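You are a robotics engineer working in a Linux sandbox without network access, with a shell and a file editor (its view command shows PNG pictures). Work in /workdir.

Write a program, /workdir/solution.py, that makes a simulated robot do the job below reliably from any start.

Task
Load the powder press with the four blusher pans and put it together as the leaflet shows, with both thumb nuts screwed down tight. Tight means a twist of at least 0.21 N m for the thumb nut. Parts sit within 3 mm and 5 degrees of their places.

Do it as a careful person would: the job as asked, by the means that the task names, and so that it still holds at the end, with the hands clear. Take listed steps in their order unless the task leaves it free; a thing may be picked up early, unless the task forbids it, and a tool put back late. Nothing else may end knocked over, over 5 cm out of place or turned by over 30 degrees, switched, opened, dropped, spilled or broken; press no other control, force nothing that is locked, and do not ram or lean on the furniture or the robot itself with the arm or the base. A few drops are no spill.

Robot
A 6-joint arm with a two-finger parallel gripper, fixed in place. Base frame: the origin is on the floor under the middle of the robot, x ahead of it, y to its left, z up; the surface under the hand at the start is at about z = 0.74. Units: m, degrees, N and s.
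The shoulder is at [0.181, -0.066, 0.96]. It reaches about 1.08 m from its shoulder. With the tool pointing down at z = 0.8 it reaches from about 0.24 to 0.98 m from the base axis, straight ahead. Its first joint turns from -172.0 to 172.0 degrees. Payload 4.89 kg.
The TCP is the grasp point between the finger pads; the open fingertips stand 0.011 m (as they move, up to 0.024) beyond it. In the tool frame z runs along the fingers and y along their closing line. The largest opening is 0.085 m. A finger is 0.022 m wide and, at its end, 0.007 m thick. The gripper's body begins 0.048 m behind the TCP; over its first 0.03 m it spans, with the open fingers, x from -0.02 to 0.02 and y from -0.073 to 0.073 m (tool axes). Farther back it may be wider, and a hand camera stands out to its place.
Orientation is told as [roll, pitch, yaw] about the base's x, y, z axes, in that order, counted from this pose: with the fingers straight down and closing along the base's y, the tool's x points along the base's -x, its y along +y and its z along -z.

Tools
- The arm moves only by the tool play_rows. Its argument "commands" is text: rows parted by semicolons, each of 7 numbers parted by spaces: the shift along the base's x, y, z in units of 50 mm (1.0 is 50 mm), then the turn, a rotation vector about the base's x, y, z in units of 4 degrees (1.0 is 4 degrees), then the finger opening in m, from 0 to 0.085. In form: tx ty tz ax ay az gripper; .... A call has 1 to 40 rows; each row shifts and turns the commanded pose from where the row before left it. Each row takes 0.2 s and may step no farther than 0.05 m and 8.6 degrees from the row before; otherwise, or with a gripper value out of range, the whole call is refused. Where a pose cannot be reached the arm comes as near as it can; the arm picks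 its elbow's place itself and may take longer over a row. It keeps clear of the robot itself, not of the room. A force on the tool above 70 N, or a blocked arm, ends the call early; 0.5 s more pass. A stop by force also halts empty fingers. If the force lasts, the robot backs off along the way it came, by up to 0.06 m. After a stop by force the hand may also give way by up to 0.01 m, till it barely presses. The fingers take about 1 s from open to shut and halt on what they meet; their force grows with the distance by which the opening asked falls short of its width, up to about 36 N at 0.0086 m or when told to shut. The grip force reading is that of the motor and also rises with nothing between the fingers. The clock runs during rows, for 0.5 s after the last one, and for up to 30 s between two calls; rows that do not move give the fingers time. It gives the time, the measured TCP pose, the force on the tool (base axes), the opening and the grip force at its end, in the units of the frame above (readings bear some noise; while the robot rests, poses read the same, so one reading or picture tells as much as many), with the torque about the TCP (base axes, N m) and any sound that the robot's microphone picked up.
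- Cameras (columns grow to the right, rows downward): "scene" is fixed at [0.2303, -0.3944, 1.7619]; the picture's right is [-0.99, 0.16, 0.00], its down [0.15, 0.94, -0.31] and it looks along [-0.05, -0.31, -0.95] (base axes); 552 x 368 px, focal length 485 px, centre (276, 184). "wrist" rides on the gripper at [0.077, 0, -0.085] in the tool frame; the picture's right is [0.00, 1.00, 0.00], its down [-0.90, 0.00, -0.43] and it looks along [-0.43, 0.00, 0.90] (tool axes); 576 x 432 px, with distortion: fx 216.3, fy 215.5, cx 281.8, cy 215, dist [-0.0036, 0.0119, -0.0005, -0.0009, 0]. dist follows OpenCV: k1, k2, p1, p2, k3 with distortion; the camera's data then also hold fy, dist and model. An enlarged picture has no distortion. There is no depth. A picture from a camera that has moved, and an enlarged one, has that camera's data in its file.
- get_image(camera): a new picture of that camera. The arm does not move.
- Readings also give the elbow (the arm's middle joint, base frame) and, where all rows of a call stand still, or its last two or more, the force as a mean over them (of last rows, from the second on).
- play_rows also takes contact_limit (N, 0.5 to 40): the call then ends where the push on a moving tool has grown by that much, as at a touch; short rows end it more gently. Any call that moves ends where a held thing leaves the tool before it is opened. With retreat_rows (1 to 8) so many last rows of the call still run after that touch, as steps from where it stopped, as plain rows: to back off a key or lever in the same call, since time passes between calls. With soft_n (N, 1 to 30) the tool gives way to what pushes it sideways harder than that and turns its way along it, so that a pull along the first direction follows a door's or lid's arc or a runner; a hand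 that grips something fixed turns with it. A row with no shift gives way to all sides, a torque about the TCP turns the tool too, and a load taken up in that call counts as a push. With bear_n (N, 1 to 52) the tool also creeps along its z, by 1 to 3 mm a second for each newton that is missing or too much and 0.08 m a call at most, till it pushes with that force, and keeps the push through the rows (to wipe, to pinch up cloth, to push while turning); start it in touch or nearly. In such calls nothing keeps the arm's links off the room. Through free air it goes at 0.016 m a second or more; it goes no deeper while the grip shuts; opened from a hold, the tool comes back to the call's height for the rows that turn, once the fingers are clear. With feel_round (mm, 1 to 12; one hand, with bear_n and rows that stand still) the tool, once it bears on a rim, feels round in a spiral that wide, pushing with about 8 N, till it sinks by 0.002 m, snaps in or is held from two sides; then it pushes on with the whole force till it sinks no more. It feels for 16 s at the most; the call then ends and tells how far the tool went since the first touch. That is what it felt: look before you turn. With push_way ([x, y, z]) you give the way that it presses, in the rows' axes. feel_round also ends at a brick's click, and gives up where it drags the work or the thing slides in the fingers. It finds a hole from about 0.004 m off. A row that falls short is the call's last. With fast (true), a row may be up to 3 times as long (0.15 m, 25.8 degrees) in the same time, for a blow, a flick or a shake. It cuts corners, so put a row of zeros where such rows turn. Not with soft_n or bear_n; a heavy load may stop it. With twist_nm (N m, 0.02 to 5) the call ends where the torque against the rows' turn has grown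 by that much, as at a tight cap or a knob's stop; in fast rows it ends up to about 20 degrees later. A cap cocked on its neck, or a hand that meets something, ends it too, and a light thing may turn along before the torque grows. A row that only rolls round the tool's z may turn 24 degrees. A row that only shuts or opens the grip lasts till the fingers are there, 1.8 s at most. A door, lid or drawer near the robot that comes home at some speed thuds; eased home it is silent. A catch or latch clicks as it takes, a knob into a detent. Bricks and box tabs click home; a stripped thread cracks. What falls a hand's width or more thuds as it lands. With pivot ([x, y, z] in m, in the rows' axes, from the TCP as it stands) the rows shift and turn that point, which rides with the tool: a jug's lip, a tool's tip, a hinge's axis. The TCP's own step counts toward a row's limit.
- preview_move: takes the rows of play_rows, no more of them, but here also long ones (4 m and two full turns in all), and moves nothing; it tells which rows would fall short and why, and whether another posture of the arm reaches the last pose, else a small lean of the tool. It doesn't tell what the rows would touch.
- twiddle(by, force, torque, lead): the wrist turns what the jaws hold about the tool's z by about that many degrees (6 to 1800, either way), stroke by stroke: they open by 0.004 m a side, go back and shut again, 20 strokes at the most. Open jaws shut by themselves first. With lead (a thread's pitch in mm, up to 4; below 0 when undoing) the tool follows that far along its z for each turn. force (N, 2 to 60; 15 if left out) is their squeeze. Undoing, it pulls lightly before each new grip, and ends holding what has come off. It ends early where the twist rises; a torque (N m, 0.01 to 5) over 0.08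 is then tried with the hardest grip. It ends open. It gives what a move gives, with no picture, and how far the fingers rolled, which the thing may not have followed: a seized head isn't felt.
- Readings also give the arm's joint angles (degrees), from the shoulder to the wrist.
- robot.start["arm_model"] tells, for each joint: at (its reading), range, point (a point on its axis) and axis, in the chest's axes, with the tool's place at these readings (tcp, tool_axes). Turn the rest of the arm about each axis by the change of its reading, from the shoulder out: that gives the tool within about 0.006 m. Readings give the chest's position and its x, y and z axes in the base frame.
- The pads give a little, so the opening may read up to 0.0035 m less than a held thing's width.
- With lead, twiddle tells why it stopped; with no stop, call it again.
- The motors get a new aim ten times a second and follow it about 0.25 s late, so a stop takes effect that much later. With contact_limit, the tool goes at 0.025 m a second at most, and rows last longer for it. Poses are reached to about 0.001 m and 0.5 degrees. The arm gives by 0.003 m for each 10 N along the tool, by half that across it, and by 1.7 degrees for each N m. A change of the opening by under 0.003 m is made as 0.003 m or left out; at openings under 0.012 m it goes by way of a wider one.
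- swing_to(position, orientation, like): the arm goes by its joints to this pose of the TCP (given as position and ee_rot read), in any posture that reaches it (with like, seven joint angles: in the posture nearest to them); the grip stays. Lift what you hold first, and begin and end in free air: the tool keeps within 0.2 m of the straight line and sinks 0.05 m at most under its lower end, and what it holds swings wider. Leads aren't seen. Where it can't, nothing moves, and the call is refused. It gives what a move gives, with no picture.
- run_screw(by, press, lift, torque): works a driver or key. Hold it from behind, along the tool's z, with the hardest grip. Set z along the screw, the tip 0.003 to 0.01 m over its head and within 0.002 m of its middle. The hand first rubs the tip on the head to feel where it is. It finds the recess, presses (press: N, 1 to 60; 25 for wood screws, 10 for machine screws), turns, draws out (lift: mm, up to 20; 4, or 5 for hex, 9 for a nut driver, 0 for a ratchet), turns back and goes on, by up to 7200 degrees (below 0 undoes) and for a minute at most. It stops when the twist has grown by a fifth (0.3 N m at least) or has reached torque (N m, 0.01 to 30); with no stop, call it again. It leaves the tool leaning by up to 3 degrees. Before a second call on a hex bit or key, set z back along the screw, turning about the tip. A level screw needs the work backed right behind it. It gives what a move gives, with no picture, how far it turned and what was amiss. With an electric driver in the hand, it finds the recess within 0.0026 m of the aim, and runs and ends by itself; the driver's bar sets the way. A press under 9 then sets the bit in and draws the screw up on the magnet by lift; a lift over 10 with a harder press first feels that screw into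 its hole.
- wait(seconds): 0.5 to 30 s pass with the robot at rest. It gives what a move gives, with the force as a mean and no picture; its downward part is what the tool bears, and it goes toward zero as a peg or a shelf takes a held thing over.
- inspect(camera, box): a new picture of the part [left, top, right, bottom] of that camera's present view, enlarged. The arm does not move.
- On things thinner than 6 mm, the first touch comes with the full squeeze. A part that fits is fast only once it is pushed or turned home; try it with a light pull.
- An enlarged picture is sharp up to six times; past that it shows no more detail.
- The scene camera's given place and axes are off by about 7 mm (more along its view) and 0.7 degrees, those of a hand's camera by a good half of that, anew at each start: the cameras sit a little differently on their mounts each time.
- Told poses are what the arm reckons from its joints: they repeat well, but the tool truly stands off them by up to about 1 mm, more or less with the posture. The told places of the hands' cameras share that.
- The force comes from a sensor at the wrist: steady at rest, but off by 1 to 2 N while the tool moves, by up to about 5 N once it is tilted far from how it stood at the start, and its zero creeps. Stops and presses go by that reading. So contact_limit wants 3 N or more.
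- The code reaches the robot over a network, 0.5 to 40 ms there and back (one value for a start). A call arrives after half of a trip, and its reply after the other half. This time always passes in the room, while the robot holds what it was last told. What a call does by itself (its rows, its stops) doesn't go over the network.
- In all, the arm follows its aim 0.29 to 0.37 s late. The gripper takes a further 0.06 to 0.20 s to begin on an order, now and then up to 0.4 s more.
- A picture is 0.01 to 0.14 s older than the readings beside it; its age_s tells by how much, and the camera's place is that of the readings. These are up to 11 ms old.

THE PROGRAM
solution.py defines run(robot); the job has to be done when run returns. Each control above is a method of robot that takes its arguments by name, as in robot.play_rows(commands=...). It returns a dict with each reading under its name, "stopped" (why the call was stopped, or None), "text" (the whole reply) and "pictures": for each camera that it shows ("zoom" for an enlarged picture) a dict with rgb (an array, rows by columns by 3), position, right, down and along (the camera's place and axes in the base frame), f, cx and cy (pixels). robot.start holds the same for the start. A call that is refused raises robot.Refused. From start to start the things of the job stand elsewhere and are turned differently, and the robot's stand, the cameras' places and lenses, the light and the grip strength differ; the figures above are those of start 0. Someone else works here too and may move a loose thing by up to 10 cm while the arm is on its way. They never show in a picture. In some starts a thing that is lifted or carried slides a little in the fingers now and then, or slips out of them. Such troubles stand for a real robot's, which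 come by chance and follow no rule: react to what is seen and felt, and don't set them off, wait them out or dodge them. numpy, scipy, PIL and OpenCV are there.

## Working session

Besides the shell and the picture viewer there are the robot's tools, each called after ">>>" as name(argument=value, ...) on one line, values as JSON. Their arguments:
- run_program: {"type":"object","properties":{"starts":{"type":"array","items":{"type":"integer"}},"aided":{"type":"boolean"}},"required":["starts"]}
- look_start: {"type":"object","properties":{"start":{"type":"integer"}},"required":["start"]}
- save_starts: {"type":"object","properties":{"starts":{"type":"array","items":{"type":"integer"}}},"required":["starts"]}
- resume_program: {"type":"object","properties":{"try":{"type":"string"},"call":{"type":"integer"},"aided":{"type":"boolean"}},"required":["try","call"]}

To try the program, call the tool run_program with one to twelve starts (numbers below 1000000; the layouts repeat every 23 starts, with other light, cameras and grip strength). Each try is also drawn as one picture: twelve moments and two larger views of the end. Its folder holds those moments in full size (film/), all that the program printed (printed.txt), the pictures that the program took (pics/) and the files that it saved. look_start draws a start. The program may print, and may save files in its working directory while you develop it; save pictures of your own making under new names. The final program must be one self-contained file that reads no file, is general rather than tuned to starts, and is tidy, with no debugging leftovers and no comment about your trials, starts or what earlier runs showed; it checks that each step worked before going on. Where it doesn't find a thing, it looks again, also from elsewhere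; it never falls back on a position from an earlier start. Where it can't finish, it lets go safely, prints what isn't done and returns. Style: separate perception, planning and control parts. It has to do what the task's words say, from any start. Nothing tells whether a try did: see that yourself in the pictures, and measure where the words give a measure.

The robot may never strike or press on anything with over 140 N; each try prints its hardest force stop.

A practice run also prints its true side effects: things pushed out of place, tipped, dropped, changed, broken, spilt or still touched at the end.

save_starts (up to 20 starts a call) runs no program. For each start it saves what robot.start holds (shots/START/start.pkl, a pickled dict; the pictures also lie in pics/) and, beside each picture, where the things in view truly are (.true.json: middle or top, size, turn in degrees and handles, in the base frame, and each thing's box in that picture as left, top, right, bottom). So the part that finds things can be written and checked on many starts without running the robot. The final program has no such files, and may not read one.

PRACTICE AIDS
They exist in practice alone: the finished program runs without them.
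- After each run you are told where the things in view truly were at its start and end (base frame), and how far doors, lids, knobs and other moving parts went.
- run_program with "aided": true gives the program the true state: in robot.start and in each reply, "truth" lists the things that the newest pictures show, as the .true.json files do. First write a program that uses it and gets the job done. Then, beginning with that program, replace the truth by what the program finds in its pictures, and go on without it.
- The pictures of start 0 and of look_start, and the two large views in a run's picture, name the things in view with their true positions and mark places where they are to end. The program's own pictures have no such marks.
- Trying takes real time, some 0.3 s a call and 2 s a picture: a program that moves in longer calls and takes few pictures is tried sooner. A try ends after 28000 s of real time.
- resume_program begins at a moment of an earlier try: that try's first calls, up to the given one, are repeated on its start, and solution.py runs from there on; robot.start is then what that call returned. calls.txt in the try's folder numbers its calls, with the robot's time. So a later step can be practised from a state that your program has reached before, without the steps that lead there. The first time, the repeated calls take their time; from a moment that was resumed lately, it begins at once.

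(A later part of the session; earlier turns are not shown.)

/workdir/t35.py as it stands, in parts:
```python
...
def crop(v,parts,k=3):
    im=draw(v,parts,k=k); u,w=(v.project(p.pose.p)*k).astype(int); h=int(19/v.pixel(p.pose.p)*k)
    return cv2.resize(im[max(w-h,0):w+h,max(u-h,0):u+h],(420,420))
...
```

>>> run_program(starts=[302,306,311,315,318,321])

```text
start 302: the program ran to its end; ended at 1277 s after 899 calls; force stops 0; side effects: none; picture: runs/043_start302/film.png
truly, at the start (base frame, m): press base middle [0.408, 0.592, 0.789], turned -45.0 degrees; nest plate middle [0.32, 0.822, 0.761], turned -45.0 degrees; guide plate middle [0.638, 0.503, 0.765], turned -45.0 degrees; pressure bar middle [0.503, 0.687, 0.765], turned -45.0 degrees; blusher pan middle [0.214, 0.822, 0.764], turned -45.0 degrees; punch middle [0.566, 0.329, 0.764], turned -173.0 degrees; blusher pan middle [0.25, 0.785, 0.764], turned -45.0 degrees; punch middle [0.696, 0.288, 0.755], turned -123.0 degrees; blusher pan middle [0.287, 0.748, 0.764], turned -45.0 degrees; punch middle [0.476, 0.459, 0.764], turned -2.0 degrees; blusher pan middle [0.324, 0.711, 0.764], turned -45.0 degrees; punch middle [0.528, 0.508, 0.764], turned -45.0 degrees; stop sleeve middle [0.144, 0.887, 0.75], turned -15.0 degrees; thick washer middle [0.226, 0.704, 0.763], turned -45.0 degrees; stop sleeve middle [0.458, 0.306, 0.75], turned 133.0 degrees; thick washer middle [0.52, 0.409, 0.763], turned -45.0 degrees
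truly, at the end (base frame, m): press base middle [0.408, 0.592, 0.789], turned -45.0 degrees; nest plate middle [0.408, 0.592, 0.767], turned -45.0 degrees; guide plate middle [0.408, 0.592, 0.775], turned -45.0 degrees; pressure bar middle [0.408, 0.592, 0.807], turned -45.0 degrees; punch middle [0.395, 0.605, 0.785], turned -173.0 degrees; punch middle [0.37, 0.631, 0.785], turned -125.0 degrees; punch middle [0.421, 0.579, 0.785], turned -2.0 degrees; punch middle [0.447, 0.554, 0.785], turned -45.0 degrees; stop sleeve middle [0.346, 0.654, 0.791], turned -15.0 degrees; stop sleeve middle [0.471, 0.529, 0.791], turned 127.0 degrees; thick washer middle [0.346, 0.654, 0.815], turned -46.0 degrees; thumb nut middle [0.346, 0.654, 0.826], turned 58.0 degrees; thumb nut middle [0.47, 0.53, 0.826], turned -177.0 degrees; press kit board middle [0.429, 0.613, 0.752], turned -45.0 degrees; press leaflet middle [0.61, 0.779, 0.873], turned -46.0 degrees
The press is put together and both thumb nuts are tight.

start 306: the program ran to its end; ended at 1149 s after 729 calls; force stops 0; side effects: none; picture: runs/043_start306/film.png
truly, at the start (base frame, m): press base middle [0.28, -0.757, 0.789], turned 180.0 degrees; nest plate middle [0.505, -0.857, 0.761], turned 180.0 degrees; guide plate middle [0.055, -0.857, 0.765], turned 180.0 degrees; pressure bar middle [0.28, -0.892, 0.765], turned 180.0 degrees; blusher pan middle [0.58, -0.782, 0.764], turned 180.0 degrees; punch middle [-0.087, -0.736, 0.755], turned 3.0 degrees; blusher pan middle [0.528, -0.782, 0.764], turned 180.0 degrees; punch middle [0.249, -0.668, 0.764], turned -105.0 degrees; blusher pan middle [0.476, -0.782, 0.764], turned 180.0 degrees; punch middle [0.073, -0.754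, 0.764], turned 153.0 degrees; blusher pan middle [0.424, -0.782, 0.764], turned 180.0 degrees; punch middle [0.13, -0.767, 0.764], turned 97.0 degrees; stop sleeve middle [0.49, -0.586, 0.75], turned 152.0 degrees; thick washer middle [0.488, -0.707, 0.763], turned 180.0 degrees; stop sleeve middle [0.019, -0.783, 0.759], turned 87.0 degrees; thick washer middle [0.072, -0.707, 0.763], turned 180.0 degrees
truly, at the end (base frame, m): press base middle [0.28, -0.757, 0.789], turned -180.0 degrees; nest plate middle [0.28, -0.758, 0.767], turned 180.0 degrees; guide plate middle [0.28, -0.758, 0.775], turned -180.0 degrees; pressure bar middle [0.28, -0.758, 0.807], turned 180.0 degrees; punch middle [0.334, -0.758, 0.785], turned 3.0 degrees; stop sleeve middle [0.368, -0.758, 0.791], turned 152.0 degrees; thick washer middle [0.368, -0.758, 0.815], turned 180.0 degrees; thumb nut middle [0.368, -0.757, 0.826], turned 147.0 degrees; thumb nut middle [0.192, -0.757, 0.826], turned -93.0 degrees; press kit board middle [0.28, -0.787, 0.752], turned 180.0 degrees; press leaflet middle [0.28, -1.037, 0.873], turned 180.0 degrees
The press is put together and both thumb nuts are tight.

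start 311: the program ran to its end; ended at 1253 s after 844 calls; force stops 0; side effects: none; picture: runs/043_start311/film.png
truly, at the start (base frame, m): press base middle [0.274, -0.674, 0.789], turned -105.0 degrees; nest plate middle [0.505, -0.807, 0.761], turned 180.0 degrees; guide plate middle [0.055, -0.807, 0.765], turned 180.0 degrees; pressure bar middle [0.28, -0.842, 0.765], turned 180.0 degrees; blusher pan middle [0.58, -0.732, 0.764], turned 180.0 degrees; punch middle [-0.11, -0.565, 0.755], turned -47.0 degrees; blusher pan middle [0.528, -0.732, 0.764], turned 180.0 degrees; punch middle [0.159, -0.574, 0.752], turned 0.0 degrees; blusher pan middle [0.476, -0.732, 0.764], turned 180.0 degrees; punch middle [0.094, -0.702, 0.764], turned 17.0 degrees; blusher pan middle [0.424, -0.732, 0.764], turned 180.0 degrees; punch middle [0.136, -0.732, 0.764], turned -180.0 degrees; stop sleeve middle [0.56, -0.69, 0.759], turned -15.0 degrees; thick washer middle [0.488, -0.657, 0.763], turned 180.0 degrees; stop sleeve middle [-0.038, -0.709, 0.759], turned 157.0 degrees; thick washer middle [0.072, -0.657, 0.763], turned -180.0 degrees
truly, at the end (base frame, m): press base middle [0.27, -0.693, 0.789], turned -165.0 degrees; nest plate middle [0.27, -0.693, 0.767], turned -165.0 degrees; guide plate middle [0.27, -0.693, 0.775], turned -165.0 degrees; pressure bar middle [0.27, -0.692, 0.807], turned -166.0 degrees; punch middle [0.322, -0.679, 0.785], turned -33.0 degrees; punch middle [0.252, -0.697, 0.785], turned -159.0 degrees; punch middle [0.287, -0.688, 0.785], turned 17.0 degrees; thick washer middle [0.355, -0.671, 0.815], turned 179.0 degrees; stop sleeve middle [0.355, -0.671, 0.791], turned 155.0 degrees; thumb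 nut middle [0.355, -0.671, 0.826], turned -116.0 degrees; thumb nut middle [0.185, -0.715, 0.826], turned 154.0 degrees; press kit board middle [0.28, -0.737, 0.752], turned 180.0 degrees; press leaflet middle [0.28, -0.979, 0.873], turned -180.0 degrees
The press is put together and both thumb nuts are tight.

start 315: the program ran to its end; ended at 1168 s after 755 calls; force stops 0; side effects: none; picture: runs/043_start315/film.png
truly, at the start (base frame, m): press base middle [0.23, -0.707, 0.789], turned 180.0 degrees; nest plate middle [0.455, -0.807, 0.761], turned 180.0 degrees; guide plate middle [0.005, -0.807, 0.765], turned 180.0 degrees; pressure bar middle [0.23, -0.842, 0.765], turned 180.0 degrees; blusher pan middle [0.53, -0.732, 0.764], turned 180.0 degrees; punch middle [-0.06, -0.66, 0.764], turned -152.0 degrees; blusher pan middle [0.478, -0.732, 0.764], turned 180.0 degrees; punch middle [-0.18, -0.768, 0.755], turned 138.0 degrees; blusher pan middle [0.426, -0.732, 0.764], turned 180.0 degrees; punch middle [0.034, -0.732, 0.764], turned 180.0 degrees; blusher pan middle [0.374, -0.732, 0.764], turned 180.0 degrees; punch middle [0.092, -0.722, 0.764], turned 10.0 degrees; stop sleeve middle [0.479, -0.501, 0.75], turned -137.0 degrees; thick washer middle [0.438, -0.657, 0.763], turned 180.0 degrees; stop sleeve middle [0.122, -0.607, 0.759], turned 85.0 degrees; thick washer middle [0.022, -0.657, 0.763], turned 180.0 degrees
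truly, at the end (base frame, m): press base middle [0.23, -0.707, 0.789], turned -180.0 degrees; nest plate middle [0.23, -0.707, 0.767], turned -180.0 degrees; guide plate middle [0.23, -0.707, 0.775], turned -180.0 degrees; pressure bar middle [0.23, -0.707, 0.807], turned -180.0 degrees; punch middle [0.284, -0.708, 0.785], turned 138.0 degrees; stop sleeve middle [0.318, -0.707, 0.791], turned -136.0 degrees; thick washer middle [0.317, -0.707, 0.815], turned -180.0 degrees; thumb nut middle [0.142, -0.707, 0.826], turned 97.0 degrees; thumb nut middle [0.318, -0.707, 0.826], turned 153.0 degrees; press kit board middle [0.23, -0.737, 0.752], turned 180.0 degrees; press leaflet middle [0.28, -0.983, 0.873], turned -179.0 degrees
The press is put together and both thumb nuts are tight.

start 318: the program ran to its end; ended at 1190 s after 767 calls; force stops 0; side effects: none; picture: runs/043_start318/film.png
truly, at the start (base frame, m): press base middle [0.225, -0.656, 0.789], turned -144.0 degrees; nest plate middle [0.455, -0.807, 0.761], turned 180.0 degrees; guide plate middle [0.005, -0.807, 0.765], turned 180.0 degrees; pressure bar middle [0.23, -0.842, 0.765], turned 180.0 degrees; blusher pan middle [0.53, -0.732, 0.764], turned 180.0 degrees; punch middle [-0.085, -0.613, 0.764], turned 172.0 degrees; blusher pan middle [0.478, -0.732, 0.764], turned 180.0 degrees; punch middle [-0.075, -0.741, 0.764], turned -154.0 degrees; blusher pan middle [0.426, -0.732, 0.764], turned 180.0 degrees; punch middle [0.034, -0.732, 0.764], turned -180.0 degrees; blusher pan middle [0.374, -0.732, 0.764], turned 180.0 degrees; punch middle [0.08, -0.706, 0.764], turned -115.0 degrees; stop sleeve middle [0.586, -0.571, 0.75], turned -146.0 degrees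; thick washer middle [0.438, -0.657, 0.763], turned 180.0 degrees; stop sleeve middle [-0.034, -0.858, 0.759], turned 13.0 degrees; thick washer middle [0.022, -0.657, 0.763], turned -180.0 degrees
truly, at the end (base frame, m): press base middle [0.22, -0.708, 0.789], turned -180.0 degrees; nest plate middle [0.22, -0.709, 0.767], turned -180.0 degrees; guide plate middle [0.22, -0.709, 0.775], turned -180.0 degrees; pressure bar middle [0.22, -0.709, 0.807], turned -180.0 degrees; punch middle [0.274, -0.709, 0.785], turned -157.0 degrees; punch middle [0.238, -0.709, 0.785], turned -154.0 degrees; punch middle [0.202, -0.709, 0.785], turned 180.0 degrees; punch middle [0.166, -0.709, 0.785], turned -114.0 degrees; stop sleeve middle [0.308, -0.709, 0.791], turned -145.0 degrees; thick washer middle [0.307, -0.709, 0.815], turned -180.0 degrees; stop sleeve middle [0.131, -0.709, 0.791], turned 14.0 degrees; thumb nut middle [0.308, -0.708, 0.826], turned 117.0 degrees; thumb nut middle [0.132, -0.709, 0.826], turned 152.0 degrees; press kit board middle [0.23, -0.737, 0.752], turned 180.0 degrees; press leaflet middle [0.23, -0.979, 0.873], turned -180.0 degrees
The press is put together and both thumb nuts are tight.

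start 321: the program ran to its end; ended at 1187 s after 778 calls; force stops 0; side effects: none; picture: runs/043_start321/film.png
truly, at the start (base frame, m): press base middle [0.479, 0.521, 0.789], turned -45.0 degrees; nest plate middle [0.39, 0.751, 0.761], turned -45.0 degrees; guide plate middle [0.709, 0.433, 0.765], turned -45.0 degrees; pressure bar middle [0.574, 0.617, 0.765], turned -45.0 degrees; blusher pan middle [0.284, 0.751, 0.764], turned -45.0 degrees; punch middle [0.69, 0.197, 0.752], turned 43.0 degrees; blusher pan middle [0.321, 0.714, 0.764], turned -45.0 degrees; punch middle [0.427, 0.436, 0.764], turned -148.0 degrees; blusher pan middle [0.358, 0.677, 0.764], turned -45.0 degrees; punch middle [0.631, 0.382, 0.764], turned -101.0 degrees; blusher pan middle [0.395, 0.641, 0.764], turned -45.0 degrees; punch middle [0.598, 0.437, 0.764], turned -45.0 degrees; stop sleeve middle [0.423, 0.796, 0.759], turned -132.0 degrees; thick washer middle [0.296, 0.633, 0.763], turned -45.0 degrees; stop sleeve middle [0.742, 0.192, 0.75], turned -134.0 degrees; thick washer middle [0.59, 0.339, 0.763], turned -45.0 degrees
truly, at the end (base frame, m): press base middle [0.479, 0.521, 0.789], turned -45.0 degrees; nest plate middle [0.479, 0.521, 0.767], turned -45.0 degrees; guide plate middle [0.479, 0.521, 0.775], turned -45.0 degrees; pressure bar middle [0.479, 0.521, 0.807], turned -45.0 degrees; punch middle [0.442, 0.56, 0.785], turned -84.0 degrees; thick washer middle [0.418, 0.583, 0.815], turned -45.0 degrees; stop sleeve middle [0.417, 0.584, 0.791], turned -134.0 degrees; thumb nut middle [0.541, 0.459, 0.826], turned -123.0 degrees; thumb nut middle [0.417, 0.583, 0.826], turned -71.0 degrees; press kit board middle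 [0.5, 0.542, 0.752], turned -45.0 degrees; press leaflet middle [0.671, 0.713, 0.873], turned -45.0 degrees
The press is put together and both thumb nuts are tight.
```

```bash
cd /workdir && ls runs/043_start302 runs/043_start302/film && cat surv.py | head -40
```

```text
runs/043_start302:
calls.txt
film
film.png
pics
printed.txt
solution.py

runs/043_start302/film:
00_0s.png
01_23s.png
02_92s.png
03_122s.png
04_212s.png
05_266s.png
06_369s.png
07_465s.png
08_671s.png
09_848s.png
10_1193s.png
11_1277s.png
import sys,glob
for d in sys.argv[1:]:
    L=[l.split() for l in open(d+'/calls.txt')]; ts=[]; run=0; tw=[]
    for l in L:
        run=run+1 if l[3]=='inspect' else 0
        if run==7: ts.append(int(float(l[1])))
        if l[3]=='twiddle': tw.append(int(float(l[1])))
    print(d.split('/')[1],'surveys at',ts,'twiddles',len(tw),'first',tw[:1])
```

View /workdir/runs/043_start311/film.png

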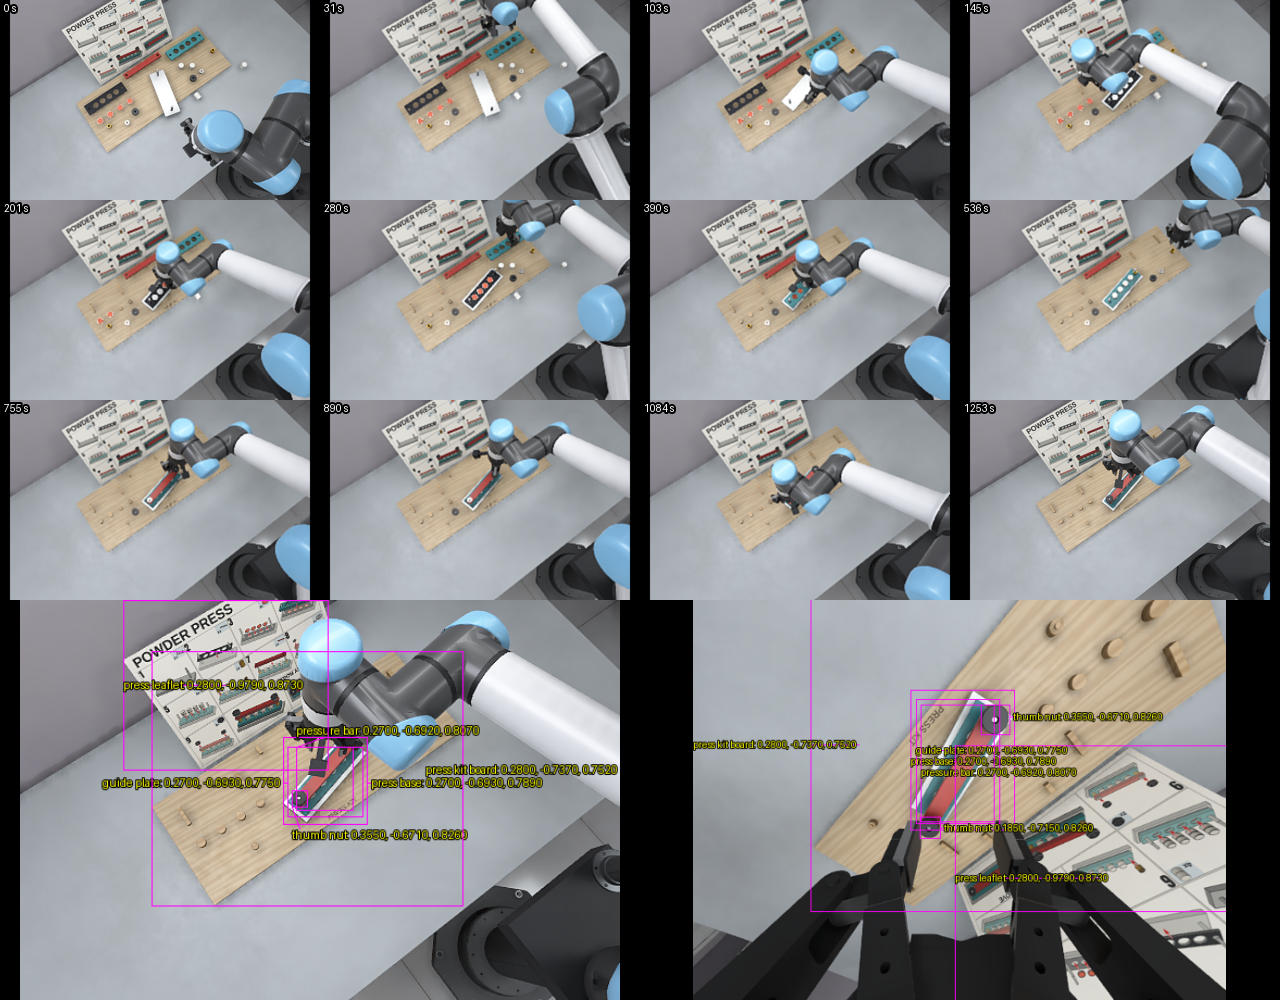

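```bash
cd /workdir && python surv.py runs/041_* runs/043_* && python - <<'E'
from PIL import Image, ImageDraw
import glob
for name,pat in (('a','runs/041_*'),('b','runs/043_*')):
    ds=sorted(glob.glob(pat))
    M=Image.new('RGB',(1280,1200))
    for i,d in enumerate(ds):
        im=Image.open(d+'/film.png').crop((0,600,1280,1000)).resize((1280,400))
        w=im.crop((640,0,1280,400))
        ImageDraw.Draw(w).text((2,2),d[5:],fill='white')
        M.paste(w,((i%2)*640,(i//2)*400))
    M.save(f'tmp/ends_{name}.png')
E
for d in runs/041_* runs/043_*; do echo $d; cat $d/printed.txt; cmp $d/solution.py solution.py; done
```

```text
041_start303 surveys at [4, 7, 352, 355, 357, 394, 398, 722, 726, 728, 770, 772] twiddles 14 first [965]
041_start304 surveys at [4, 7] twiddles 15 first [798]
041_start308 surveys at [3, 6] twiddles 14 first [703]
041_start309 surveys at [3, 6] twiddles 14 first [718]
041_start310 surveys at [4, 7, 400, 402, 404, 428, 430] twiddles 17 first [813]
041_start320 surveys at [3, 5, 150, 152, 154, 182, 184, 265, 268, 270, 293, 295, 462, 464, 466, 488, 490, 623, 625, 627, 664, 666, 898, 900, 1014, 1016] twiddles 14 first [1276]
043_start302 surveys at [2, 4, 99, 101, 103, 125, 128, 447, 449, 451, 480, 483] twiddles 14 first [804]
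043_start306 surveys at [3, 6] twiddles 14 first [664]
043_start311 surveys at [3, 5] twiddles 18 first [711]
043_start315 surveys at [3, 6] twiddles 14 first [672]
043_start318 surveys at [4, 7] twiddles 15 first [679]
043_start321 surveys at [3, 6] twiddles 14 first [696]
runs/041_start303
The press is put together and both thumb nuts are tight.
runs/041_start304
The press is put together and both thumb nuts are tight.
runs/041_start308
The press is put together and both thumb nuts are tight.
runs/041_start309
The press is put together and both thumb nuts are tight.
runs/041_start310
The press is put together and both thumb nuts are tight.
runs/041_start320
The press is put together and both thumb nuts are tight.
runs/043_start302
The press is put together and both thumb nuts are tight.
runs/043_start306
The press is put together and both thumb nuts are tight.
runs/043_start311
The press is put together and both thumb nuts are tight.
runs/043_start315
The press is put together and both thumb nuts are tight.
runs/043_start318
The press is put together and both thumb nuts are tight.
runs/043_start321
The press is put together and both thumb nuts are tight.
```

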